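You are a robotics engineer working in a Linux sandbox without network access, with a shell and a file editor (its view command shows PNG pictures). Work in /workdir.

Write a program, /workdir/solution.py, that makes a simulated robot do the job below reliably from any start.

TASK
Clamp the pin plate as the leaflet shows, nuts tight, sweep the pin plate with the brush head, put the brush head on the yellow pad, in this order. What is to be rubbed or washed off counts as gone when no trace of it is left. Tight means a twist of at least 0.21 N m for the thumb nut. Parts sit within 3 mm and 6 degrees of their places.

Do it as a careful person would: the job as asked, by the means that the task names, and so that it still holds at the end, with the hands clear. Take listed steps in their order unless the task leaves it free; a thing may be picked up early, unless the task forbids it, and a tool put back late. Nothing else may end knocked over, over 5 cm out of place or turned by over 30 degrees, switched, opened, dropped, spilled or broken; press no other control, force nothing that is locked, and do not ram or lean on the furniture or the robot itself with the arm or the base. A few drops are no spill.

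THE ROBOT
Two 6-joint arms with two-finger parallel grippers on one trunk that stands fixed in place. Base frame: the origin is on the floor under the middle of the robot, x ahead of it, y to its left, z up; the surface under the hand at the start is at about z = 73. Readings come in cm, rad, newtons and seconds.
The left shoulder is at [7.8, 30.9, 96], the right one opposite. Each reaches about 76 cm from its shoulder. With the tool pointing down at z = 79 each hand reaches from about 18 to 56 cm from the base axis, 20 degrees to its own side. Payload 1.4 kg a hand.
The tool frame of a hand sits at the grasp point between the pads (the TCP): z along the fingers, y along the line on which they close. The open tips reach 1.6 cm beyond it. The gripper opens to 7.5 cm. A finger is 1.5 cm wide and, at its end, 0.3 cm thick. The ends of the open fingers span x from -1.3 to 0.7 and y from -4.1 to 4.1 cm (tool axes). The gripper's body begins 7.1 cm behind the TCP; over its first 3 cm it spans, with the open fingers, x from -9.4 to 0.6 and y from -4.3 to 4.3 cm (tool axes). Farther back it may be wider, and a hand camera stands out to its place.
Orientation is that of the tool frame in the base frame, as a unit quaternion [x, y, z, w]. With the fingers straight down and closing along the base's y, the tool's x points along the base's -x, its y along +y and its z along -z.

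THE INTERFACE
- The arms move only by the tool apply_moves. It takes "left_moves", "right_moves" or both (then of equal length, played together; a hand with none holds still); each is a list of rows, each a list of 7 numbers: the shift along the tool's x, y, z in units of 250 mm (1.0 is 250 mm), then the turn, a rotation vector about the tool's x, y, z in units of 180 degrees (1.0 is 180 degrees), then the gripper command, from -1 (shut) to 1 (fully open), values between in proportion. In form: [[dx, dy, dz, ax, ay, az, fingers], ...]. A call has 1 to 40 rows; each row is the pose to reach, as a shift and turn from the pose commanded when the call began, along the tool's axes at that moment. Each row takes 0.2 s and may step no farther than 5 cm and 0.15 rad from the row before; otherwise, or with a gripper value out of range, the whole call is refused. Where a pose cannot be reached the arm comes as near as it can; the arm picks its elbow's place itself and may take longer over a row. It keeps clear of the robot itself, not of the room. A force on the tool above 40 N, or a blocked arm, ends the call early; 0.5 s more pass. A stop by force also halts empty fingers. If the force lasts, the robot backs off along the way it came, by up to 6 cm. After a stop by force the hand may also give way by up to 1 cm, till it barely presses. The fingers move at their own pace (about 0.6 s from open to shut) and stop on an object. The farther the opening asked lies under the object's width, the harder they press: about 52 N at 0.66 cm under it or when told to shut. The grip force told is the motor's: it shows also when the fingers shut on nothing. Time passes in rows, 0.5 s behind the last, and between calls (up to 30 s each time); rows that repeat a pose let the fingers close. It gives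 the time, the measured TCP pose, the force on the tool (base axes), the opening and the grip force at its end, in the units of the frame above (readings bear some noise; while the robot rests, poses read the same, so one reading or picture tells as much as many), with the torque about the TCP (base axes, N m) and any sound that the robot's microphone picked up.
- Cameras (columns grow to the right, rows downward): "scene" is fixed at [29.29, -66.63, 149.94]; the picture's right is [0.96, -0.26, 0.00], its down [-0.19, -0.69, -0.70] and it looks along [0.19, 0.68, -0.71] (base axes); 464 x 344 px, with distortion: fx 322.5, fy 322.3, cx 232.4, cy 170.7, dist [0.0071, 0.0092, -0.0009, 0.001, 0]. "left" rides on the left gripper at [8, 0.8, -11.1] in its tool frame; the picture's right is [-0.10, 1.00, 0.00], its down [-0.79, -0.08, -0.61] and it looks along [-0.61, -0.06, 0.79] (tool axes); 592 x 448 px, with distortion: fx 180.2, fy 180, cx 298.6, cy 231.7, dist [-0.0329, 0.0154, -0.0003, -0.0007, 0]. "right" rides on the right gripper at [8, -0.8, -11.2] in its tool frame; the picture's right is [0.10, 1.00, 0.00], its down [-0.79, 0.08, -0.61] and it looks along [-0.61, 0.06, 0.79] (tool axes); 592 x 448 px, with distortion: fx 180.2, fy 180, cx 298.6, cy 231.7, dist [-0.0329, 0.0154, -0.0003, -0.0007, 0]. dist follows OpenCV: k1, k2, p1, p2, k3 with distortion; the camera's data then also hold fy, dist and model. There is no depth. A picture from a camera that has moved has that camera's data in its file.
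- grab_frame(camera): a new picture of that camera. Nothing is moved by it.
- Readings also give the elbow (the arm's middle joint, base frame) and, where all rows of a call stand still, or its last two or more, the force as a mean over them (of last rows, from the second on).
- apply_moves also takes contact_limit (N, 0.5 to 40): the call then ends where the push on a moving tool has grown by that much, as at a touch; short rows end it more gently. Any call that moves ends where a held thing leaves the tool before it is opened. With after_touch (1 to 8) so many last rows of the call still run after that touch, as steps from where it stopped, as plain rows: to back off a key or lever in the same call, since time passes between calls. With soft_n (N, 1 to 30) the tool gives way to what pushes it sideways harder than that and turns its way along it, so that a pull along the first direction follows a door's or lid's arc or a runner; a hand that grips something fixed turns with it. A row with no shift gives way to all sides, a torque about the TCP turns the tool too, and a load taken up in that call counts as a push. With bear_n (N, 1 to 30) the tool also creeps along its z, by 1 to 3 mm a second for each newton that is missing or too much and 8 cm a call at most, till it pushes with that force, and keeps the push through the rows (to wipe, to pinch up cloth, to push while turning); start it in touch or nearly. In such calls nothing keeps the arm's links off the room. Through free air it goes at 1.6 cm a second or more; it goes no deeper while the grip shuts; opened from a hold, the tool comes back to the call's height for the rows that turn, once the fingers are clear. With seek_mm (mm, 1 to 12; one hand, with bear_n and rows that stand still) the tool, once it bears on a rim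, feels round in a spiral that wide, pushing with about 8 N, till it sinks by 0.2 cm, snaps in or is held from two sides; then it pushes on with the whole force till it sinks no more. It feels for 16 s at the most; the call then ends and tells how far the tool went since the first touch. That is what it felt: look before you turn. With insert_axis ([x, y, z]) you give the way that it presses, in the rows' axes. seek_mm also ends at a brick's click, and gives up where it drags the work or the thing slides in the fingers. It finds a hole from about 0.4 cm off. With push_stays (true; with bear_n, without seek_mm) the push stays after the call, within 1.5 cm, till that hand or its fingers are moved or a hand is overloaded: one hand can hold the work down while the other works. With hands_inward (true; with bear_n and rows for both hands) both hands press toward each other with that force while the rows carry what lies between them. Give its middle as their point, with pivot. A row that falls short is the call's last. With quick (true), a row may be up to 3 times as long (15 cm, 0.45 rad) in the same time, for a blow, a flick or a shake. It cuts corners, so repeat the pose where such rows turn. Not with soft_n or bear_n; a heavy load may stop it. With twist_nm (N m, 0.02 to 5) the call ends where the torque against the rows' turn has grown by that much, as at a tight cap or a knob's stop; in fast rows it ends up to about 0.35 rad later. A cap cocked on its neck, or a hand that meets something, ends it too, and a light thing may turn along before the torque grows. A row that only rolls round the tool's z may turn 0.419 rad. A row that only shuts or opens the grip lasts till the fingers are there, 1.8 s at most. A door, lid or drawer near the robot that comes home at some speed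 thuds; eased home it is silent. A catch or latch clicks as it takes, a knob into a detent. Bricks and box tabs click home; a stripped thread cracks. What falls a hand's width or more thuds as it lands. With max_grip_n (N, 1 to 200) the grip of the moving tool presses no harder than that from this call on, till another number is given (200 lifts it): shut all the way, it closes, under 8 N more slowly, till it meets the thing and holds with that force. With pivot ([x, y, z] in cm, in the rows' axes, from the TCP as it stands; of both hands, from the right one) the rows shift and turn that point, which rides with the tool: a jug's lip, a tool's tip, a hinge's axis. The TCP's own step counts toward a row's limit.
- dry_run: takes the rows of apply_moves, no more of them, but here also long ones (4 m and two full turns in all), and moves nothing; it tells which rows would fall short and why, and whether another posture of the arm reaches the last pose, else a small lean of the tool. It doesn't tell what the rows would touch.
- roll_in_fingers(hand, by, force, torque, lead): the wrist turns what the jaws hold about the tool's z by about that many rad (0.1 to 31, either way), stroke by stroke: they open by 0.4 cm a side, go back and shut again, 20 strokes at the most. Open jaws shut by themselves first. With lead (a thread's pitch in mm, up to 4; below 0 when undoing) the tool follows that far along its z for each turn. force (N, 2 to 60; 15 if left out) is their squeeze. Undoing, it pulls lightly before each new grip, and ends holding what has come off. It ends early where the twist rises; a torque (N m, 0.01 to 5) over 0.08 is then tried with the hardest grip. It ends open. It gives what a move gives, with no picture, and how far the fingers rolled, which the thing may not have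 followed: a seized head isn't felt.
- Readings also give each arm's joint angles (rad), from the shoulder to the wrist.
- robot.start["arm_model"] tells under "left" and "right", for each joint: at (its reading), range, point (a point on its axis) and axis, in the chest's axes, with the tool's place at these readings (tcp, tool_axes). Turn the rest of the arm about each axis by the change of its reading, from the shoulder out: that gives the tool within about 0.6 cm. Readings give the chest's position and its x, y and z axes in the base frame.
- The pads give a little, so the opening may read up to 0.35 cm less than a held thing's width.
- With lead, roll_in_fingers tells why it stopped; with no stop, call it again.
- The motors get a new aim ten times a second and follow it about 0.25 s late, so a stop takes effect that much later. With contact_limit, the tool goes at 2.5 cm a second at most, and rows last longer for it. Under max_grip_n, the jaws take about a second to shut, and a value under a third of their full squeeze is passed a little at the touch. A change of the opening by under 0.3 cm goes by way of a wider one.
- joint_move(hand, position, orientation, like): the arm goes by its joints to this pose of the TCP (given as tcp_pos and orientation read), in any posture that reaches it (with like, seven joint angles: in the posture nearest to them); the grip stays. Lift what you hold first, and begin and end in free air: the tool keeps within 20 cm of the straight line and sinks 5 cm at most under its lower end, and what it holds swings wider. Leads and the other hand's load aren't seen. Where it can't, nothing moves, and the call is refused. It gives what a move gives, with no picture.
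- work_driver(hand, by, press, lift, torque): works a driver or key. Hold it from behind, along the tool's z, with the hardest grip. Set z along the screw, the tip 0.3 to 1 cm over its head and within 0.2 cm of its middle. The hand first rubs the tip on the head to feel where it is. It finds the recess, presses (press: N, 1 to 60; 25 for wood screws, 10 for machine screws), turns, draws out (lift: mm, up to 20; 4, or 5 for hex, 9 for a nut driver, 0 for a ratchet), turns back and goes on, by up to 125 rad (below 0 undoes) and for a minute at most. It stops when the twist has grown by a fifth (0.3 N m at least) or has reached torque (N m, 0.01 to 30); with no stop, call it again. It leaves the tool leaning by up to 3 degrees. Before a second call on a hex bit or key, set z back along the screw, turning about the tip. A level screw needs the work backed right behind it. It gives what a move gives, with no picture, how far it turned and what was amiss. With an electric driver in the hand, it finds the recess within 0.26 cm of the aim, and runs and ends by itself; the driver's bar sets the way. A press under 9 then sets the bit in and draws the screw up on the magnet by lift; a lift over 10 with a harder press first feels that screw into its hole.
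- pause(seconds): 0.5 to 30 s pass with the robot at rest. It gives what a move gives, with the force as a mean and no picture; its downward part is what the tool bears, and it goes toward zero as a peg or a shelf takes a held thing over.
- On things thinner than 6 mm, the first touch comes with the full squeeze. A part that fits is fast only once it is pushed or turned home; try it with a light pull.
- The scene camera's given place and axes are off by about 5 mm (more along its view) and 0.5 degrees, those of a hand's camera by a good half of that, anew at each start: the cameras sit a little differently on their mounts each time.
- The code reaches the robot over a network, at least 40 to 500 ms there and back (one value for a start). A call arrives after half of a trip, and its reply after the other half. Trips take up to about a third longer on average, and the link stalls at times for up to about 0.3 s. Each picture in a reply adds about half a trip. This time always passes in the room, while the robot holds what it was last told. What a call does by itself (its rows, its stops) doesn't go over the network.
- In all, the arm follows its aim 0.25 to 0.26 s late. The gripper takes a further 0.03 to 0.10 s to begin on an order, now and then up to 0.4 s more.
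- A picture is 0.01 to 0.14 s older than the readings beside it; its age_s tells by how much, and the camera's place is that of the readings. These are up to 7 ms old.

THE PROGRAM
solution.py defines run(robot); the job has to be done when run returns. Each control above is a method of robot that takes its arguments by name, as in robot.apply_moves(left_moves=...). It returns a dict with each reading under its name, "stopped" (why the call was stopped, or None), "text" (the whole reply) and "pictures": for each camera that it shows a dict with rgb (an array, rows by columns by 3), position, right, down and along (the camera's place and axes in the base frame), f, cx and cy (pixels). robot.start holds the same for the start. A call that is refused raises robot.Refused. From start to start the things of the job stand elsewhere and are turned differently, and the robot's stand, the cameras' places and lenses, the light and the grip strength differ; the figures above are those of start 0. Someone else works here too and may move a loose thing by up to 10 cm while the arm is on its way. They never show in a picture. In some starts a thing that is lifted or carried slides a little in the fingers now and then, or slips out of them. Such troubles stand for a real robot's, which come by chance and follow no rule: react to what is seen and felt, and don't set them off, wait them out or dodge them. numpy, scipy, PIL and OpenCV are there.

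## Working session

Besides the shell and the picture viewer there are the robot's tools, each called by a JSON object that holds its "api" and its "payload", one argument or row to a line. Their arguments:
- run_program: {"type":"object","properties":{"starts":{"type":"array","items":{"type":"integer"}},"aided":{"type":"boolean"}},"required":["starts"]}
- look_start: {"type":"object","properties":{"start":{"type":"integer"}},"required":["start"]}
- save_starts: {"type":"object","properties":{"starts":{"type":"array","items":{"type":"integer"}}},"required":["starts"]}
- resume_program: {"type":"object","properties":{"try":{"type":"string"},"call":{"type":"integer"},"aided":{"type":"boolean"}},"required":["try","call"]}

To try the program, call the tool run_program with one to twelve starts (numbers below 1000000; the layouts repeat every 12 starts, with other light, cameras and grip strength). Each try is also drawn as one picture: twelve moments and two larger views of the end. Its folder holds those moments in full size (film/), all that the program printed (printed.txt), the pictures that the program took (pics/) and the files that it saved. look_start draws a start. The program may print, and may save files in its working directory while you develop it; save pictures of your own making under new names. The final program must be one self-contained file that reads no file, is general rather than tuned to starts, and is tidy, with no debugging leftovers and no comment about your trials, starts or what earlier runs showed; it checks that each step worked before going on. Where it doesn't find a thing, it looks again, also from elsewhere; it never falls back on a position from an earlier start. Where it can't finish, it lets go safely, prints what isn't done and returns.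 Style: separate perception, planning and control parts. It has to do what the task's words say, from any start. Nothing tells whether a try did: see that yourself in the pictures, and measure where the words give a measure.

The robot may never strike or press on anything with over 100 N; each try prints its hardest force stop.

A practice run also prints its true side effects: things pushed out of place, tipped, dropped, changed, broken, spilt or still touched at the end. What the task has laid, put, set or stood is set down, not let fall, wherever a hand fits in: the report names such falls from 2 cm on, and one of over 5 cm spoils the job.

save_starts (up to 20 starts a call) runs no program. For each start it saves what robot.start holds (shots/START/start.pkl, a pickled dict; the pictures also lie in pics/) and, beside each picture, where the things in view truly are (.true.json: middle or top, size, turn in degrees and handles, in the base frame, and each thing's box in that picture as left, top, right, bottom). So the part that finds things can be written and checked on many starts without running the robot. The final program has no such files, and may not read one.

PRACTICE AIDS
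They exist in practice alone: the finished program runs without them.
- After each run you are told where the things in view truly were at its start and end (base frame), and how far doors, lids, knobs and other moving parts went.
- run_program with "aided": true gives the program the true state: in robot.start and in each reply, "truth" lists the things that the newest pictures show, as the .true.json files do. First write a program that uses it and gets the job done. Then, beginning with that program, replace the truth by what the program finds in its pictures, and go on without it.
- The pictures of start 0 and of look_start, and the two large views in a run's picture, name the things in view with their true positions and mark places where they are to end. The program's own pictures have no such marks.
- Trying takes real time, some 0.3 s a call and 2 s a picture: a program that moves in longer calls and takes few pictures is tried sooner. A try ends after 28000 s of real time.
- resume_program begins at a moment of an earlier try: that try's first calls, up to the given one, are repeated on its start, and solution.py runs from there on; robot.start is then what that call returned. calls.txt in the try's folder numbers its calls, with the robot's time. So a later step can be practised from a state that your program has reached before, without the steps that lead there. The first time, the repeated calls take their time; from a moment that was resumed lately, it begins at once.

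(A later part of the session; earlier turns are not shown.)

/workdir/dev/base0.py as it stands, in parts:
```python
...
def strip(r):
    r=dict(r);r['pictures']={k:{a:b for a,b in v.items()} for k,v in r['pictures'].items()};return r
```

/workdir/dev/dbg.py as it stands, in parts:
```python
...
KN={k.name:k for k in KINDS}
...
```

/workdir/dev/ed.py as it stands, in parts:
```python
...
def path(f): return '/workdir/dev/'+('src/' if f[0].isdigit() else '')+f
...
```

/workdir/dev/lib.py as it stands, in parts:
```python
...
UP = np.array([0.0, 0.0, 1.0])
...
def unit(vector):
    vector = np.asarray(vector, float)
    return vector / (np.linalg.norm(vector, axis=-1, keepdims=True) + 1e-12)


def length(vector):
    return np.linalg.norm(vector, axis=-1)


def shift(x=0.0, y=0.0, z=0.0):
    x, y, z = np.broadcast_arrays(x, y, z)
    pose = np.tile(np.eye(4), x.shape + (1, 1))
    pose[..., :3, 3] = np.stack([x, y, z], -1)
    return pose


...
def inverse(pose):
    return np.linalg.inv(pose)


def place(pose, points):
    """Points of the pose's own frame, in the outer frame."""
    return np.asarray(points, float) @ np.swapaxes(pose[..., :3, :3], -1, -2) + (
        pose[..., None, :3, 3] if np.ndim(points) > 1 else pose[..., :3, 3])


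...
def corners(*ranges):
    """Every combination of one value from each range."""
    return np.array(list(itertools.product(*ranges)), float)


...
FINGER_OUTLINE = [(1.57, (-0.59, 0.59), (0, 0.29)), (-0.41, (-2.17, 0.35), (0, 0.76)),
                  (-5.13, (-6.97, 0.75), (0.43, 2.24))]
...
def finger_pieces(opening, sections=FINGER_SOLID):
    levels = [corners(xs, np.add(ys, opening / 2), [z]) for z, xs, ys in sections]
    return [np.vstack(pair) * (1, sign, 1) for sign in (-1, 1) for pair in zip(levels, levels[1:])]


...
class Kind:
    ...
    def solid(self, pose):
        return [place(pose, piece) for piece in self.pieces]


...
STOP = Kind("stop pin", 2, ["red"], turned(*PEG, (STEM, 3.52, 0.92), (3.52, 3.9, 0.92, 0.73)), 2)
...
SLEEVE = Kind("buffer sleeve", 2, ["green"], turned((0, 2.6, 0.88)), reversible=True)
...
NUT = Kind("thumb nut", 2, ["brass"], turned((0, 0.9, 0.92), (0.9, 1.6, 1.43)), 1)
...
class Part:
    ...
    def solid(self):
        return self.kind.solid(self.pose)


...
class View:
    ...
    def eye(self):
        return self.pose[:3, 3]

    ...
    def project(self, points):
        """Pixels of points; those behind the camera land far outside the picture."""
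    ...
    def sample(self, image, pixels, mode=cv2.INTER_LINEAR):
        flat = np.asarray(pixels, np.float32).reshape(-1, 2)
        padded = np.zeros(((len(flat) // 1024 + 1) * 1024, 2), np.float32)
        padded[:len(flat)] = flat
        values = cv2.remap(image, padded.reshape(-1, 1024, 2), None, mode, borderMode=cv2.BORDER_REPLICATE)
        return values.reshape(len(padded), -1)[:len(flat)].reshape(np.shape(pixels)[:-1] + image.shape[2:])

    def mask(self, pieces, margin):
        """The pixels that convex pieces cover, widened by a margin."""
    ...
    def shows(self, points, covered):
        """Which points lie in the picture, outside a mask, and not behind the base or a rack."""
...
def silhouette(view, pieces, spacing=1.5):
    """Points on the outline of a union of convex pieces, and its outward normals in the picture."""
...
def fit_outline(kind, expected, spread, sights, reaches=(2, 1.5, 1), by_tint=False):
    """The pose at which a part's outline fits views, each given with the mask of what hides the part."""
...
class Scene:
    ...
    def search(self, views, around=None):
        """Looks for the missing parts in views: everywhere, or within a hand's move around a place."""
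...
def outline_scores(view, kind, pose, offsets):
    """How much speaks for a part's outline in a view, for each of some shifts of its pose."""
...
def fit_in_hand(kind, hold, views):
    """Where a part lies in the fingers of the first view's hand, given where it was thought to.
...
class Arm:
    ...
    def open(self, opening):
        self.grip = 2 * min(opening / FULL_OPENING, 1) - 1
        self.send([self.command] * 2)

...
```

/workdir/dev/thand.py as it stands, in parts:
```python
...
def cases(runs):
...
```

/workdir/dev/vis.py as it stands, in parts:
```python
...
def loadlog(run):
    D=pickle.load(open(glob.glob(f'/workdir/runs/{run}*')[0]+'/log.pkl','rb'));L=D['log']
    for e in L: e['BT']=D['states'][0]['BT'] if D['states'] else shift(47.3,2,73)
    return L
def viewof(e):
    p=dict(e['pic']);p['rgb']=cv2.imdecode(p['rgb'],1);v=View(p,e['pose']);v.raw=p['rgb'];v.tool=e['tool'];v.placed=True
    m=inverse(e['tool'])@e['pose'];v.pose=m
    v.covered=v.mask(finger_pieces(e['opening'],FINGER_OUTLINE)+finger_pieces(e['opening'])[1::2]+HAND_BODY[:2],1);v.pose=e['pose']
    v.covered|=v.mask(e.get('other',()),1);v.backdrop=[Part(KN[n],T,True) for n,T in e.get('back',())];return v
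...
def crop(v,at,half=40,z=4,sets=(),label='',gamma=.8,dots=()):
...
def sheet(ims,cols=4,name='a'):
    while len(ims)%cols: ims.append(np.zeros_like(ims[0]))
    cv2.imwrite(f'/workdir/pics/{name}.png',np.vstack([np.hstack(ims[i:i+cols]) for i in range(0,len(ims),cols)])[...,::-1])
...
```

```bash
cd /workdir/dev; cat thand.py | head -50; cat > t.py <<'E'
from vis import *
ims=[]
for run,i,kind in (('026_start40',124,NUT),('026_start44',141,NUT),('026_start36',72,SLEEVE),('026_start38',74,SLEEVE)):
    L=loadlog(run);e=L[i];V=[viewof(L[i]),viewof(L[i+1])]
    prior=e['tool']@e['hold'];fit=L[i+1]['pieces'][-1][1]
    for v in V: ims.append(crop(v,prior[:3,3],32,6,[kind.solid(prior),fit],label=f'{run[-2:]} {v.eye.round()}'))
sheet(ims,4)
E
OMP_NUM_THREADS=1 python t.py
```

```text
from vis import *
import lib,sys,os
def cases(runs):
    out=[]
    for run in runs:
        L=loadlog(run);prev=None
        for i,e in enumerate(L):
            if not e['held']: continue
            k=KN[e['held']];T=e['tool']@e['hold']
            c=[(p,t) for p,t in truths(e,k.name) if length(p-T[:3,3])<2.5]
            two=i+1<len(L) and L[i+1]['side']!=e['side'] and L[i+1]['calls']==e['calls']+1
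            firstlook=prev is None or prev[0]!=k.name or i-prev[1]>2;prev=(k.name,i)
            if c: out.append(dict(run=run,i=i,kind=k.name,es=[e]+([L[i+1]] if two else []),true=c[0][0],tilt=c[0][1]['tilt'],first=firstlook))
    return out
if __name__=='__main__':
    C=cases([d.split('/')[-1] for p in sys.argv[1:] for d in sorted(glob.glob(f'/workdir/runs/{p}*')) if os.path.exists(d+'/log.pkl')])
    E=[]
    for c in C:
        if not c['first']: continue
        e=c['es'][0];k=KN[c['kind']];V=[viewof(x) for x in c['es']];R=e['tool'][:3,:3]
        slide=R.T@(c['true']-(e['tool']@e['hold'])[:3,3])
        h=fit_in_hand(k,e['hold'],V);err=(e['tool']@h)[:3,3]-c['true'];E.append(length(err[:2]))
        if length(slide)>.22 or E[-1]>.15: print(c['run'],c['i'],k.name[:12],len(V),'slide',(slide*10).round(1),'grav',(-R[2]).round(1),'tilt',c['tilt'],'| err',(err*10).round(1))
    E=np.array(E)*10;print(len(E),'median',np.median(E),'>1.5:',(E>1.5).sum(),'>2.5:',(E>2.5).sum())
```

View /workdir/pics/a.png

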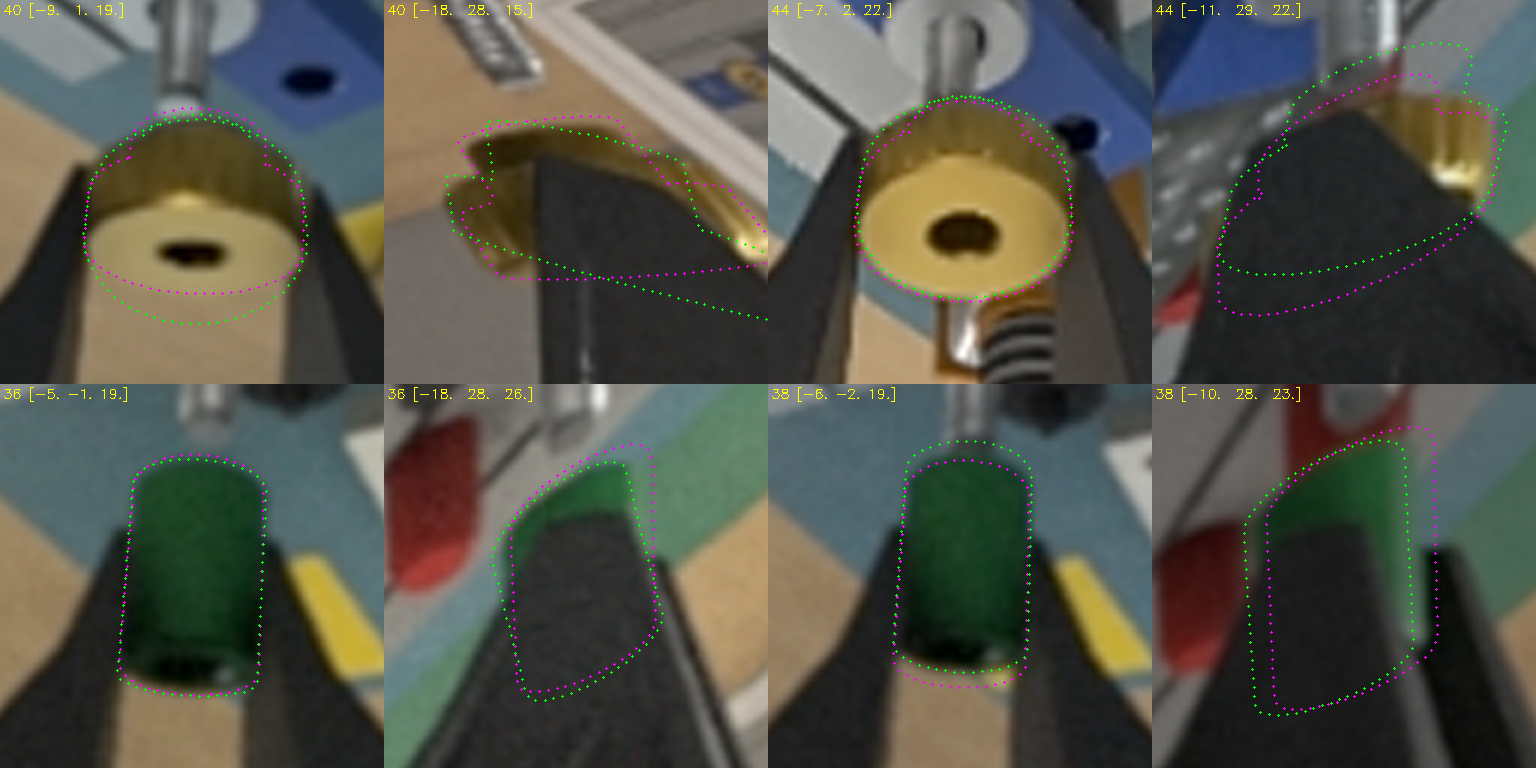

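```bash
cd /workdir/dev; ls -d ../runs/*/log.pkl | cut -d/ -f3 | tr '\n' ' '; cat > t.py <<'E'
from thand import *
import collections
runs=[d.split('/')[-1] for d in sorted(glob.glob('/workdir/runs/0*')) if os.path.exists(d+'/log.pkl') and int(d.split('/')[-1][:3])>=13]
n=collections.Counter()
for run in runs:
    try: C=cases([run])
    except Exception as x: print(run,'skip',repr(x)[:50]);continue
    for c in C:
        if not c['first']: continue
        e=c['es'][0];R=e['tool'][:3,:3];T=e['tool']@e['hold'];slide=R.T@(c['true']-T[:3,3]);t0=np.degrees(np.arccos(abs(T[2,2]).clip(0,1)));t=min(c['tilt'],180-c['tilt']);n[run]+=1
        if length(slide)>.22 or abs(t-t0)>2.5: print(run,c['i'],c['kind'][:12].ljust(12),'slide',(slide*10).round(1),'grav',(-R[2]).round(1),f'tilt {t0:.0f}->{t}')
print(dict(n))
E
OMP_NUM_THREADS=1 python t.py
```

```text
003_start0 006_start10 007_start10 007_start4 009_start4 010_start17 010_start22 010_start4 011_start24 011_start25 011_start26 011_start27 011_start28 011_start29 011_start30 011_start31 011_start32 011_start33 011_start34 011_start35 012_start9 014_start4 014_start9 017_start4 017_start9 018_start16 018_start21 018_start4 018_start9 019_start21 020_start21 021_start21 022_start21 023_start21 024_start21 025_start21 026_start36 026_start38 026_start39 026_start40 026_start42 026_start44 027_start39 014_start4 37 locating pin slide [ 1.   0.4 -2.3] grav [-0.  0.  1.] tilt 1->1
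014_start4 53 locating pin slide [ 3.1 -0.1  1.5] grav [-0.  0.  1.] tilt 0->0
014_start4 72 locating pin slide [ 1.8  0.  -1.7] grav [-0.  0.  1.] tilt 1->1
014_start9 26 rest button  slide [-2.9  0.2 -3.3] grav [ 0.1 -0.   1. ] tilt 0->0
017_start9 43 stop pin     slide [-2.5 -0.8 -3.8] grav [ 0.3 -0.   0.9] tilt 0->0
018_start16 18 rest button  slide [ 0.2 -0.3 -2.2] grav [0.1 0.  1. ] tilt 0->0
018_start21 18 rest button  slide [-1.5 -0.3 -3.5] grav [ 0.1 -0.   1. ] tilt 0->0
018_start21 24 rest button  slide [3.9 0.3 1.4] grav [ 0.5 -0.   0.9] tilt 0->1
018_start21 62 heel post    slide [-5.5 -0.2 -2.9] grav [ 0.6 -0.   0.8] tilt 1->1
018_start9 54 heel post    slide [ 3.   0.3 -1.2] grav [ 0.5 -0.   0.9] tilt 1->2
025_start21 2 brush head   slide [-1.7 -0.3 -1.6] grav [ 0.3 -0.   0.9] tilt 1->1
026_start36 54 heel post    slide [-2.7 -0.4 -0.5] grav [ 0.4 -0.   0.9] tilt 1->1
026_start38 36 locating pin slide [-4.1  0.3 -1.9] grav [ 0.3 -0.   0.9] tilt 0->0
026_start38 56 heel post    slide [-4.8 -0.2 -1. ] grav [ 0.5 -0.   0.9] tilt 1->1
026_start38 62 heel post    slide [-2.2  1.  -0.1] grav [-0.1  0.   1. ] tilt 90->90
026_start38 86 buffer sleev slide [-1.5  1.8 -2.3] grav [-0.1  0.   1. ] tilt 89->90
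026_start38 104 strap clamp  slide [ 1.6  0.3 -1.6] grav [-0.1 -0.   1. ] tilt 0->0
026_start39 22 rest button  slide [ 2.3 -0.  -1.9] grav [0.5 0.  0.9] tilt 89->89
026_start40 54 heel post    slide [-1.1  0.6 -2.8] grav [-0. -0.  1.] tilt 1->1
026_start44 64 heel post    slide [-0.2  0.1  3.4] grav [ 0.4 -0.   0.9] tilt 1->2
026_start44 99 pin plate    slide [0.5 0.4 0.6] grav [ 0. -0.  1.] tilt 2->21
{'014_start4': 8, '014_start9': 7, '017_start4': 1, '017_start9': 16, '018_start16': 7, '018_start21': 15, '018_start4': 7, '018_start9': 9, '019_start21': 1, '020_start21': 2, '021_start21': 1, '022_start21': 1, '023_start21': 1, '024_start21': 1, '025_start21': 1, '026_start36': 19, '026_start38': 20, '026_start39': 1, '026_start40': 19, '026_start42': 1, '026_start44': 17}
```

```bash
cd /workdir/dev; cat > t.py <<'E'
from thand import *
C=[c for c in cases(['026_start36','026_start38','026_start40','026_start44','018_start21']) if c['first'] and len(c['es'])==2]
ims=[]
for c in C[::4][:24]:
    e=c['es'][0];v=viewof(c['es'][1]);k=KN[c['kind']];T=e['tool']@e['hold'];T[:3,3]=c['true']
    ims.append(crop(v,e['tool'][:3,3],42,3,[[place(e['tool'],p) for p in finger_pieces(e['opening'],FINGER_OUTLINE)],k.solid(T)],label=f"{c['run'][-2:]} {c['i']}",gamma=.6))
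sheet(ims,6)
E
OMP_NUM_THREADS=1 python t.py
```

```text
(no output)
```

View /workdir/pics/a.png

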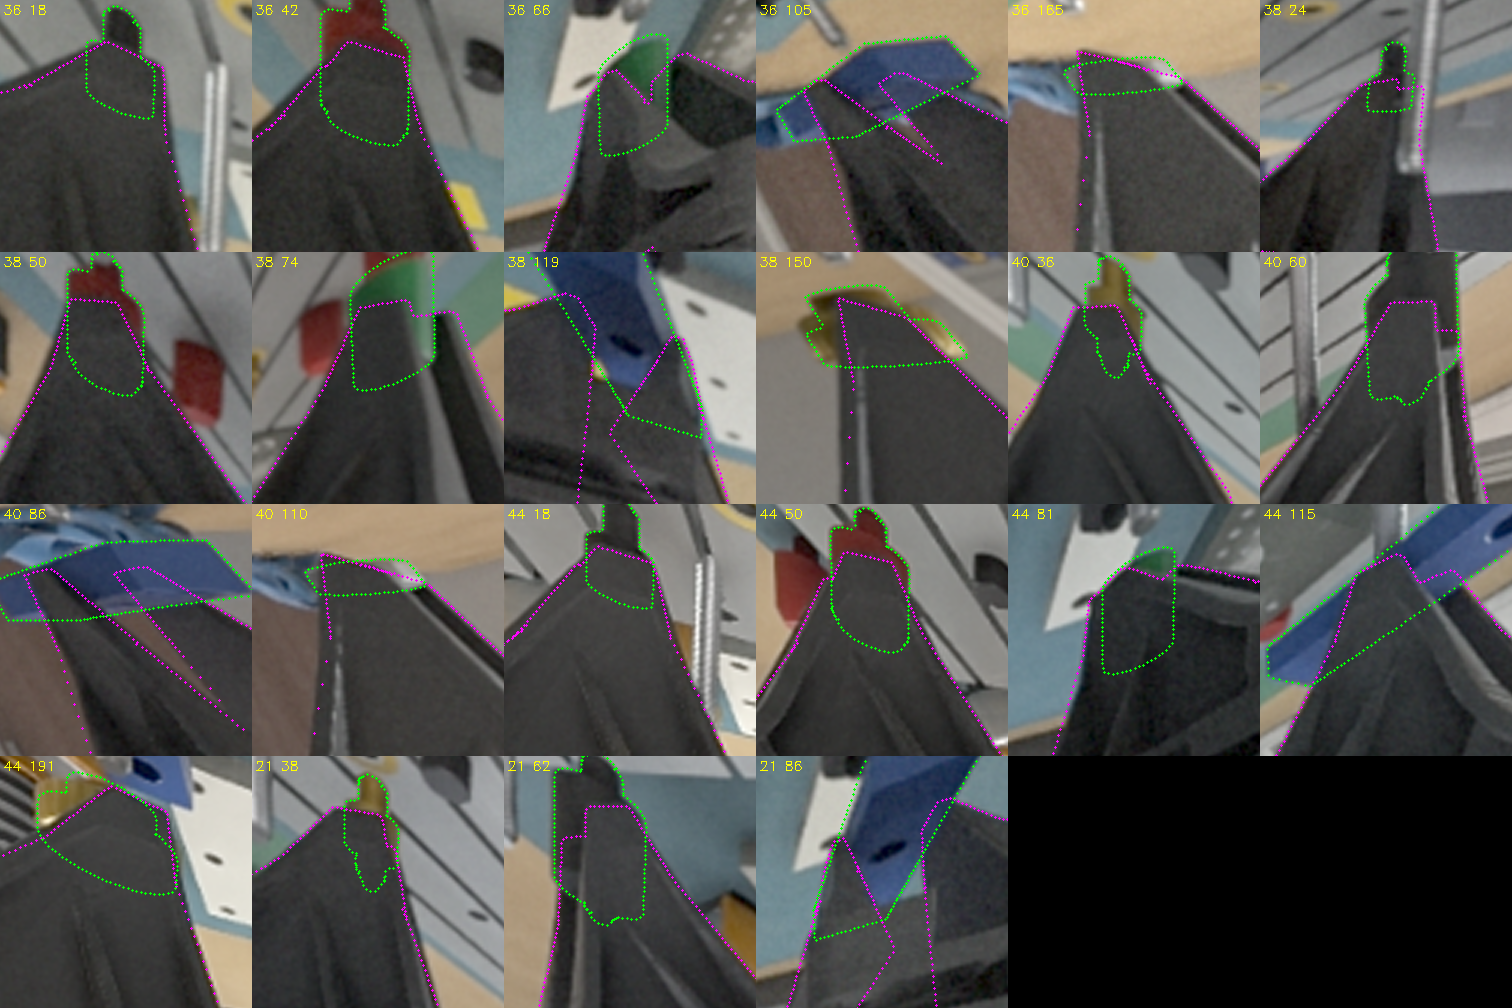

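```bash
cd /workdir/dev; cat > thand2.py <<'E'
from thand import *
import time
RUNS=['026_start36','026_start38','026_start39','026_start40','026_start44','018_start21','018_start9','018_start4','018_start16','017_start9']
def data():
    for run in RUNS:
        for c in cases([run]):
            if c['first'] and len(c['es'])==2:
                c['V']=[viewof(x) for x in c['es']];yield c
def evaluate(fits,n=3,show=True):
    rng=np.random.default_rng(0);R={k:dict(still=[],slid=[],kinds=[]) for k in fits}
    for c in data():
        e=c['es'][0];k=KN[c['kind']];tool=e['tool'];T=tool@e['hold'];real=length(c['true']-T[:3,3])>.2
        if abs(np.degrees(np.arccos(abs(T[2,2]).clip(0,1)))-min(c['tilt'],180-c['tilt']))>5: continue
        holds=[]
        for _ in range(n):
            a=rng.uniform(0,6.28);holds.append(shift(*(tool[:3,:3].T@(c['true']-T[:3,3]))*(1,0,1)*real)@shift(*rng.uniform(.3,.6)*np.array([np.cos(a),0,np.sin(a)]))@e['hold'])
        for name,f in fits.items():
            def err(h):
                P=tool@h;tip=place(P,-k.half[2]*UP*np.sign(P[2,2]))-c['true']-(place(T,-k.half[2]*UP*np.sign(T[2,2]))-T[:3,3]);return length(tip[:2])*10
            R[name]['slid' if real else 'still'].append((err(f(k,e['hold'],c)),k.name,c['run'][-2:],c['i']))
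            for h in holds: R[name]['slid'].append((err(f(k,h,c)),k.name,c['run'][-2:],c['i']))
    for name,r in R.items():
        s=name
        for w in('still','slid'):
            E=np.array([x[0] for x in r[w]]);s+=f' | {w} {len(E)} med {np.median(E):.2f} >1.2:{(E>1.2).mean():.2f} >2:{(E>2).mean():.2f}'
        print(s)
        if show: print('    ',{k[-6:]:round(float(np.mean([x[0]>1.5 for x in r['slid'] if x[1]==k])),2) for k in KN if any(x[1]==k for x in r['slid'])})
    return R
E
cat > t.py <<'E'
from thand2 import *
def new(kind,hold,views,w=3.0,sig=.15):
    tool = views[0].tool
    sight = unit((hold[:3, 3] - place(inverse(tool), views[0].eye)) * (1, 0, 1))
    axes = tool[:3, :3] @ np.array([np.cross((0, 1, 0), sight), (0, 1, 0), sight]).T
    spread = np.kron(np.eye(2), axes) @ np.diag(np.square((0.1, 0.03, 0.04, 0.005, 0.01, 0.005))) @ np.kron(np.eye(2), axes).T
    steps = np.arange(-8, 9) * 0.1
    pose=tool@hold
    slides = corners(steps, [0], steps) @ axes.T
    own, *others = [outline_scores(view, kind, pose, slides).reshape(len(steps), -1) for view in views]
    scores=own.max(1).repeat(len(steps)) + np.ravel(sum(others)) - w*np.log1p(length(slides)**2/sig**2)
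    pose=shift(*slides[scores.argmax()])@pose
    return inverse(tool)@fit_outline(kind,pose,spread,[(v,v.covered) for v in views])
t=time.time()
evaluate({'none':lambda k,h,c:h,'old2':lambda k,h,c:fit_in_hand(k,h,c['V']),'new1':lambda k,h,c:new(k,h,c['V'][:1]),'new2':lambda k,h,c:new(k,h,c['V']),'new2w1':lambda k,h,c:new(k,h,c['V'],1.)},2);print(time.time()-t)
E
OMP_NUM_THREADS=1 python t.py
```

```text
none | still 96 med 0.72 >1.2:0.14 >2:0.00 | slid 237 med 2.70 >1.2:0.84 >2:0.68
     {' plate': 0.75, ' clamp': 0.7, 'op pin': 0.73, 'sleeve': 0.79, 'l post': 0.76, 'mb nut': 0.83, 'ng pin': 0.74, 'button': 0.79, 'washer': 0.89}
old2 | still 96 med 0.58 >1.2:0.18 >2:0.09 | slid 237 med 0.64 >1.2:0.22 >2:0.11
     {' plate': 0.12, ' clamp': 0.15, 'op pin': 0.0, 'sleeve': 0.46, 'l post': 0.32, 'mb nut': 0.33, 'ng pin': 0.0, 'button': 0.08, 'washer': 0.22}
new1 | still 96 med 0.65 >1.2:0.09 >2:0.00 | slid 237 med 2.06 >1.2:0.73 >2:0.51
     {' plate': 0.75, ' clamp': 0.44, 'op pin': 0.7, 'sleeve': 0.58, 'l post': 0.73, 'mb nut': 0.67, 'ng pin': 0.62, 'button': 0.5, 'washer': 0.78}
new2 | still 96 med 0.59 >1.2:0.11 >2:0.02 | slid 237 med 0.61 >1.2:0.14 >2:0.06
     {' plate': 0.25, ' clamp': 0.11, 'op pin': 0.0, 'sleeve': 0.29, 'l post': 0.11, 'mb nut': 0.22, 'ng pin': 0.0, 'button': 0.03, 'washer': 0.17}
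new2w1 | still 96 med 0.58 >1.2:0.12 >2:0.03 | slid 237 med 0.61 >1.2:0.13 >2:0.05
     {' plate': 0.25, ' clamp': 0.11, 'op pin': 0.0, 'sleeve': 0.29, 'l post': 0.11, 'mb nut': 0.22, 'ng pin': 0.0, 'button': 0.0, 'washer': 0.11}
262.85394763946533
```

```bash
cd /workdir/dev; cat > t.py <<'E'
from thand2 import *
def core(kind,hold,views,w=2.0,sig=.15):
    tool = views[0].tool
    sight = unit((hold[:3, 3] - place(inverse(tool), views[0].eye)) * (1, 0, 1))
    axes = tool[:3, :3] @ np.array([np.cross((0, 1, 0), sight), (0, 1, 0), sight]).T
    spread = np.kron(np.eye(2), axes) @ np.diag(np.square((0.1, 0.03, 0.04, 0.005, 0.01, 0.005))) @ np.kron(np.eye(2), axes).T
    steps = np.arange(-8, 9) * 0.1
    pose=tool@hold
    slides = corners(steps, [0], steps) @ axes.T
    own, *others = [outline_scores(view, kind, pose, slides).reshape(len(steps), -1) for view in views]
    scores=own.max(1).repeat(len(steps)) + np.ravel(sum(others)) - w*np.log1p(length(slides)**2/sig**2)
    pose=shift(*slides[scores.argmax()])@pose
    return inverse(tool)@fit_outline(kind,pose,spread,[(v,v.covered) for v in views])
def aligned(c,reg,tight):
    key=(reg,tight)
    if key in c: return c[key]
    e=c['es'][0];v=copy.copy(c['V'][1]);v.colours=c['V'][1].colours;k=KN[c['kind']]
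    fingers=[place(e['tool'],p) for p in finger_pieces(e['opening'],FINGER_OUTLINE)]
    own=viewof(dict(c['es'][1],other=())).covered
    if reg:
        P,N=silhouette(v,fingers,1.0);ok=v.shows(P,own|v.mask(k.solid(e['tool']@e['hold']),5))&(length(P-e['tool'][:3,3])<5);P,N=P[ok],N[ok]
        light=np.log(v.image.sum(2)+20);S=corners(*[np.arange(-3,3.1,.25)]*2);px=v.project(P)+S[:,None]
        rise=np.clip(v.sample(light,px+1.0*N)-v.sample(light,px-1.0*N),-.6,.6).sum(1)-length(S)**2*.5
        b=S[rise.argmax()];d=place(inverse(v.pose),e['tool'][:3,3])[2];v.pose=v.pose@shift(*(-b*d/v.focal));c['b']=b
    if tight:
        near=min((fingers[:2],fingers[2:]),key=lambda f:length(f[0].mean(0)-v.eye))
        v.covered=own|v.mask(near if tight==2 else fingers,1)
    c[key]=[c['V'][0],v];return c[key]
t=time.time()
evaluate({f'reg{r} tight{t}':(lambda k,h,c,r=r,t=t:core(k,h,aligned(c,r,t))) for r,t in((0,0),(0,1),(1,1),(1,2))},2);print(time.time()-t)
E
OMP_NUM_THREADS=1 python t.py
```

```text
reg0 tight0 | still 96 med 0.59 >1.2:0.11 >2:0.02 | slid 237 med 0.61 >1.2:0.13 >2:0.05
     {' plate': 0.25, ' clamp': 0.11, 'op pin': 0.0, 'sleeve': 0.29, 'l post': 0.11, 'mb nut': 0.22, 'ng pin': 0.0, 'button': 0.03, 'washer': 0.11}
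reg0 tight1 | still 96 med 0.59 >1.2:0.12 >2:0.05 | slid 237 med 0.61 >1.2:0.12 >2:0.05
     {' plate': 0.25, ' clamp': 0.11, 'op pin': 0.0, 'sleeve': 0.29, 'l post': 0.11, 'mb nut': 0.17, 'ng pin': 0.0, 'button': 0.0, 'washer': 0.11}
reg1 tight1 | still 96 med 0.68 >1.2:0.18 >2:0.03 | slid 237 med 0.75 >1.2:0.20 >2:0.04
     {' plate': 0.25, ' clamp': 0.15, 'op pin': 0.12, 'sleeve': 0.21, 'l post': 0.16, 'mb nut': 0.22, 'ng pin': 0.0, 'button': 0.03, 'washer': 0.17}
reg1 tight2 | still 96 med 0.68 >1.2:0.15 >2:0.02 | slid 237 med 0.75 >1.2:0.20 >2:0.03
     {' plate': 0.25, ' clamp': 0.19, 'op pin': 0.12, 'sleeve': 0.21, 'l post': 0.19, 'mb nut': 0.22, 'ng pin': 0.0, 'button': 0.0, 'washer': 0.17}
121.2093563079834
```

```bash
cd /workdir/dev; cat > tins.py <<'E'
import re,sys,glob,numpy as np,collections
num=lambda s:np.array([float(x) for x in s.split()])
rows=collections.defaultdict(list)
for pat in sys.argv[1:]:
  for d in sorted(glob.glob(f'/workdir/runs/{pat}*')):
    err=None
    try: lines=open(d+'/notes.txt').readlines()
    except OSError: continue
    for l in lines:
        g=re.search(r'== t=\d+ real=\d+ (\w+ \w+) (\w+) .*-> \[(.*?)\] lean ?(\d+) hd *(-?\d+).*?(STOP)?$',l.strip())
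        if g: kind,arm,lean,hd,stop=g[1],g[2][0],int(g[4]),float(g[5]),g[6];n=0
        g=re.search(r'in hand.*err mm \[(.*?)\] true tilt (\d+)',l)
        if 'in hand' in l: err=num(g[1]) if g else None;tilt=g and min(int(g[2]),180-int(g[2]))
        g=re.search(r'lowered left (\S+).* mm \[(.*?)\]',l)
        if g and err is not None and not stop:
            a=np.radians(hd);R=np.array([[np.cos(a),np.sin(a)],[-np.sin(a),np.cos(a)]]);e=R@-err[:2];n+=1
            rows[kind].append(f"{arm}{lean}:{e[0]:+.1f},{e[1]:+.1f}{'' if tilt<3 else '/%d'%tilt}{'' if float(g[1])<.45 else ' X'}")
for k,r in rows.items(): print(k,'|',' | '.join(r))
E
python tins.py 018 026
```

```text
Traceback (most recent call last):
  File "/workdir/dev/tins.py", line 15, in <module>
    if g and err is not None and not stop:
                                     ^^^^
NameError: name 'stop' is not defined
```

```bash
cd /workdir/dev; sed -i 's/^    err=None$/    err=None;stop=True/' tins.py; python tins.py 026
```

```text
rest button | l30:+0.6,+0.2 | l30:+0.1,+0.1 | l15:-0.5,-0.2 | l15:-0.2,+0.2 | l50:+0.5,-0.7 X | l50:+0.9,-0.3 X | l50:+0.7,+0.0 X | l50:+0.7,-0.9 | l50:+0.6,+0.4 X | l50:+0.5,+0.3
locating pin | l20:+0.6,-0.1 | l20:-0.6,+0.5 | l25:-0.5,+0.6 | l30:+0.6,-0.0 | l35:-0.0,+0.2
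stop pin | l15:+0.1,+0.5 | l40:+0.5,+0.2 | l10:-0.5,+0.3 | l30:+0.5,+0.2 | l10:-0.8,-0.4 | l30:+0.5,-0.3 | l30:-0.8,-0.1 | l25:-0.1,-0.1 | l35:+0.5,+0.1
heel post | r25:+1.4,-0.2 | r45:+0.7,-0.2 | r45:+1.3,+0.7 | r30:+1.3,-0.3 | r30:+1.0,+0.9/90 | l50:-1.3,+0.8 | r40:-0.2,+0.6 | r40:+0.5,+0.3 X | r25:+0.6,-0.1 X | r25:-0.1,+0.8 | r35:+0.7,-0.2 | r35:+0.1,-0.2
buffer sleeve | r30:+0.4,+0.0 X | r30:+0.3,+0.3/8 X | r30:+0.0,+0.4/10 X | r30:+0.3,+0.4/11 X | r30:+0.4,+0.7/11 X | r30:+0.4,+0.7/13 X | r30:+0.1,+1.2/13 X | r30:+0.9,+0.8/13 X | r30:-0.3,-0.1 | r30:+2.2,+0.6 X | r30:+1.9,+0.7 X | r30:+1.3,+1.0 X | r30:+0.7,-0.5 | r30:+1.2,+1.7/90 | l55:+0.5,+0.3 X | l55:+0.6,+0.6 | r40:+0.2,+0.1 X | r40:+0.3,+0.4 | r30:+1.5,+0.5 X | r30:+1.6,+0.0 X | r30:+1.5,-0.0 X | r30:+0.7,-0.6/3 X | r30:+0.5,+0.6/21 | r30:-0.3,+0.4
pin plate | r20:+1.6,+0.0 | r20:+0.3,+0.5 | r20:-0.0,+0.4 | r20:+1.2,+0.4 | r20:+0.4,-0.2 | r20:+0.7,+0.3 | r20:+0.3,-0.5 | r20:-0.4,+0.2 | r20:+0.5,-0.1
thick washer | r30:-0.2,+0.2 X | r30:+0.2,-0.4 X | r30:+0.7,-0.1 | r30:+1.5,+0.4 | r30:-0.1,-0.2 X | r30:+0.1,+0.3 | r30:-0.4,-0.3 | r30:-1.3,+0.8 X | r30:-0.8,+0.8/3 | r15:-0.6,+0.1 | r15:+0.4,+0.6
thumb nut | r30:+0.5,+0.4 X | r30:+0.4,+0.5/8 X | r30:+0.8,+0.5/6 X | r30:+0.1,-0.6/4 X | r30:-0.2,-0.1/4 | r30:-0.3,+0.6 | r30:-1.0,+0.3 | l10:+0.3,+0.3 | l60:-0.5,-0.7/28 X | l60:-7.3,-0.3/29 X | l60:-0.7,-0.6/26 X | l60:-0.2,-0.8/26 X | l60:+3.9,-0.6/25 X | l60:+4.5,-2.2/47 X | l10:-1.9,+1.5
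strap clamp | r20:+1.0,+0.1 X | r20:+0.6,-0.1 | r20:+0.4,+0.4
```

```bash
cd /workdir; grep -l seek_mm runs/*/solution.py dev/*.py dev/src_bak*/* 2>/dev/null | head; grep -h -B3 -A6 seek_mm $(grep -l seek_mm runs/*/solution.py | tail -1) | cut -c1-220 | head -50
```

```text
runs/012_start9/solution.py
dev/e3.py
                except robot.Refused as e: print('refused',e)
            else:
                ax=(a.command[:3,:3].T@-UP).tolist()
                a.send([a.command]*3,bear_n=10,seek_mm=4,insert_axis=ax);rep(a,'seek',G)
            print('  truth',T_(a,kind.name,goal[:3,3]));a.look()
            a.send([a.command]*2);rep(a,'still',G);a.trust_reading()
            release(a,kind,goal)
    finally: dump()
```

```bash
cd /workdir; cat dev/e3.py | cut -c1-200; cat runs/012_start9/printed.txt | cut -c1-240 | head -70
```

```text
def run(robot):
    arms=begin(robot);L,R=arms['left'],arms['right']
    try:
        for kind,c,hd,lean,tips,xy,err,mode in[(STOP,(-2.9,41.3,2.75),0,15,.1,STOP_HOLES[0],0,'touch'),(BUTTON,(7,38,2),0,20,.3,BUTTON_HOLES[0],.15,'touch'),(PIN,(3.3,36.7,2.6),0,15,-.3,PIN_HOLES[0],.
            a=L;held=pick(a,kind,c,hd,lean,tips);goal=shift(*xy,BASE_TOP-STEM+kind.half[2])
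            G,held=carry(a,kind,held,goal,-25,lean,STEM+.3);G=shift(x=err)@G
            H=shift(z=STEM+.3)@G;a.move(H,H,stride=.5);rep(a,'above',H)
            if mode=='touch':
                a.move(shift(z=-.3)@G,stride=.3,contact_limit=5);rep(a,'down',G)
                a.send([a.command]*2);rep(a,'still',G);print('  truth',T_(a,kind.name,goal[:3,3]))
                ax=(a.command[:3,:3].T@-UP).tolist()
                try: a.send([a.command]*5,bear_n=8,insert_axis=ax);rep(a,'bear',G)
                except robot.Refused as e: print('refused',e)
            else:
                ax=(a.command[:3,:3].T@-UP).tolist()
                a.send([a.command]*3,bear_n=10,seek_mm=4,insert_axis=ax);rep(a,'seek',G)
            print('  truth',T_(a,kind.name,goal[:3,3]));a.look()
            a.send([a.command]*2);rep(a,'still',G);a.trust_reading()
            release(a,kind,goal)
    finally: dump()
at grasp       t=17.5 err mm [-1.23  0.08  2.23] F [0.4 0.1 0.8] M [0.02, -0.02, -0.02] op 3.81 gf 0.0  ["left joints allow a turn about the tool's z of: [1.745, -2.443]"]
  part [-2.99 41.33  2.76] in tool [0.15 0.06 2.08]
closed         t=20.4 err mm [-0.49 -0.26  1.36] F [ 1.2  0.1 -0.5] M [0.0, 0.03, 0.01] op 1.78 gf 17.4  ["left joints allow a turn about the tool's z of: [1.745, -2.443]"]
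lifted         t=22.0  F [-0.6 -0.1 -0.4] M [0.01, -0.05, -0.02] op 1.78 gf 17.6  ["left joints allow a turn about the tool's z of: [1.745, -2.443]"]
  truth in tool [ 0.14 -0.06  2.02] expected [0.17 0.   1.97]
  in hand change [-0.15 -0.02 -0.25] [-0.34 -0.08  0.12] truth (array([3.8, 2.7, 7.6]), 0, 109.0) fit [3.8  2.72 7.58]
above          t=31.8 err mm [-0.71  0.68  1.17] F [-0.7  0.4  0.4] M [-0.03, 0.04, 0.02] op 1.78 gf 16.6  ["left joints allow a turn about the tool's z of: [2.094, -1.92]"]
down           t=34.2 err mm [-0.45  0.76  0.25] F [-1.4  0.3  1.1] M [0.0, 0.0, 0.03] op 1.78 gf 17.3 stopped in row 7 (left hand): the force on the tool changed by as much as was asked; the commanded pose now lies on the row's line, as fa
still          t=35.4 err mm [-0.45  0.76  0.25] F [-0.6 -0.1  0.7] M [0.03, 0.04, 0.0] op 1.78 gf 17.4  ["left joints allow a turn about the tool's z of: [2.094, -1.92]"]
  truth (array([3.9, 2.8, 4.6]), 0, 109.0)
bear           t=37.2 err mm [-0.56  0.88 -0.74] F [ 2.3 -2.   8.7] M [-0.02, 0.04, -0.02] op 1.78 gf 16.7  ["left joints allow a turn about the tool's z of: [2.094, -1.92]"]
  truth (array([3.9, 2.8, 4.5]), 0, 109.0)
still          t=38.8 err mm [-0.56 -0.2   0.29] F [ 0.9 -0.8  6.8] M [-0.02, 0.05, -0.03] op 1.78 gf 17.4  ["left joints allow a turn about the tool's z of: [2.094, -1.92]"]
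opened         t=40.2  F [-1.3  0.7  0.1] M [0.01, 0.06, 0.02] op 2.9 gf 0.0  ["left joints allow a turn about the tool's z of: [2.094, -1.92]"]
  RESULT (array([3.9, 2.8, 4.5]), 0, 109.0) goal [3.9 2.8 4.5]
at grasp       t=51.1 err mm [0.75 0.4  1.1 ] F [-0.7  0.3  0.1] M [-0.03, -0.04, 0.0] op 3.39 gf 0.1  ["left joints allow a turn about the tool's z of: [1.745, -2.269]"]
  part [ 7.02 38.03  1.99] in tool [0.5  0.01 2.15]
closed         t=54.2 err mm [ 1.15 -0.02  0.16] F [-0.7  0.7  0.9] M [0.01, -0.01, -0.01] op 1.29 gf 17.6  ["left joints allow a turn about the tool's z of: [1.745, -2.269]"]
lifted         t=55.8  F [ 0.5 -0.4 -0.6] M [0.0, -0.03, 0.01] op 1.29 gf 17.7  ["left joints allow a turn about the tool's z of: [1.745, -2.269]"]
  truth in tool [ 0.59 -0.13  2.12] expected [0.47 0.   2.03]
  in hand change [-0.19 -0.07  0.45] [ 0.08 -0.49 -0.06] truth (array([1.7, 5.8, 6.8]), 0, 61.0) fit [1.74 5.82 6.75]
above          t=64.8 err mm [-0.53 -0.18  0.21] F [-0.3 -0.2  0.6] M [0.02, -0.01, 0.02] op 1.29 gf 17.4  ["left joints allow a turn about the tool's z of: [2.094, -2.094]"]
down           t=66.4 err mm [ 0.16 -0.29 12.08] F [-1.   0.7  1.2] M [-0.03, 0.02, 0.02] op 1.29 gf 17.7 stopped in row 4 (left hand): the force on the tool changed by as much as was asked; the commanded pose now lies on the row's line, as
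still          t=67.6 err mm [ 0.16 -0.29 12.08] F [-0.5  0.3  2.2] M [0.02, -0.02, -0.02] op 1.29 gf 17.7  ["left joints allow a turn about the tool's z of: [2.094, -2.094]"]
  truth (array([1.7, 5.8, 5. ]), 0, 60.0)
bear           t=69.4 err mm [ 0.27 -0.47 10.91] F [-1.2  0.   7.7] M [0.08, 0.05, 0.02] op 1.29 gf 17.7  ["left joints allow a turn about the tool's z of: [2.094, -2.094]"]
  truth (array([1.7, 5.8, 5. ]), 0, 60.0)
still          t=71.0 err mm [ 0.75 -0.56 11.9 ] F [-1.8  1.   7.7] M [0.01, 0.07, -0.04] op 1.29 gf 17.9  ["left joints allow a turn about the tool's z of: [2.094, -2.094]"]
opened         t=72.6  F [-0.1  0.6  0.4] M [0.0, 0.01, 0.0] op 2.38 gf 0.1  ["left joints allow a turn about the tool's z of: [2.094, -2.094]"]
  RESULT (array([0.1, 5.9, 4.5]), 90, 79.0) goal [1.5  5.8  3.75]
at grasp       t=83.2 err mm [ 0.8  -0.08  3.15] F [-0.6  0.5  1. ] M [0.0, 0.02, 0.01] op 3.39 gf 0.1  ["left joints allow a turn about the tool's z of: [1.745, -2.269]"]
  part [ 3.28 36.7   2.61] in tool [ 0.27 -0.03  1.76]
closed         t=86.1 err mm [0.95 0.21 2.87] F [-1.5  0.7  0.6] M [0.01, 0.01, 0.0] op 1.29 gf 17.5  ["left joints allow a turn about the tool's z of: [1.745, -2.269]"]
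lifted         t=87.7  F [ 0.8  0.  -0.6] M [0.0, 0.0, -0.01] op 1.29 gf 17.9  ["left joints allow a turn about the tool's z of: [1.745, -2.269]"]
  truth in tool [ 0.31 -0.03  1.8 ] expected [0.25 0.   1.7 ]
  in hand change [ 0.16 -0.11 -0.36] [-0.16  0.96  0.07] truth (array([-1.4,  5.8,  7.5]), 1, 102.0) fit [-1.44  5.78  7.44]
above          t=97.2 err mm [-0.51  0.56  0.22] F [ 0.4 -1.1  0.1] M [0.04, -0.01, 0.05] op 1.29 gf 17.9  ["left joints allow a turn about the tool's z of: [2.094, -2.094]"]
seek           t=114.8 err mm [-1.4  -0.59 10.8 ] F [-1.2 -0.1  5.7] M [-0.05, -0.01, -0.01] op 1.29 gf 17.6  ["left joints allow a turn about the tool's z of: [2.094, -1.92]", 'the left tool went since the first touch: [0.03, -0.01, -0.05]
  truth (array([-1.2,  5.7,  5.6]), 1, 101.0)
still          t=116.5 err mm [-0.44 -1.04 11.37] F [-0.9  0.9  6.4] M [0.02, -0.01, 0.05] op 1.29 gf 18.1  ["left joints allow a turn about the tool's z of: [2.094, -1.92]"]
opened         t=118.7  F [0.2 0.  0.2] M [-0.02, -0.02, -0.02] op 2.38 gf 0.1  ["left joints allow a turn about the tool's z of: [2.094, -1.92]"]
  RESULT (array([-3.6,  6.7,  4.5]), 90, 67.0) goal [-1.5   5.8   4.35]
```

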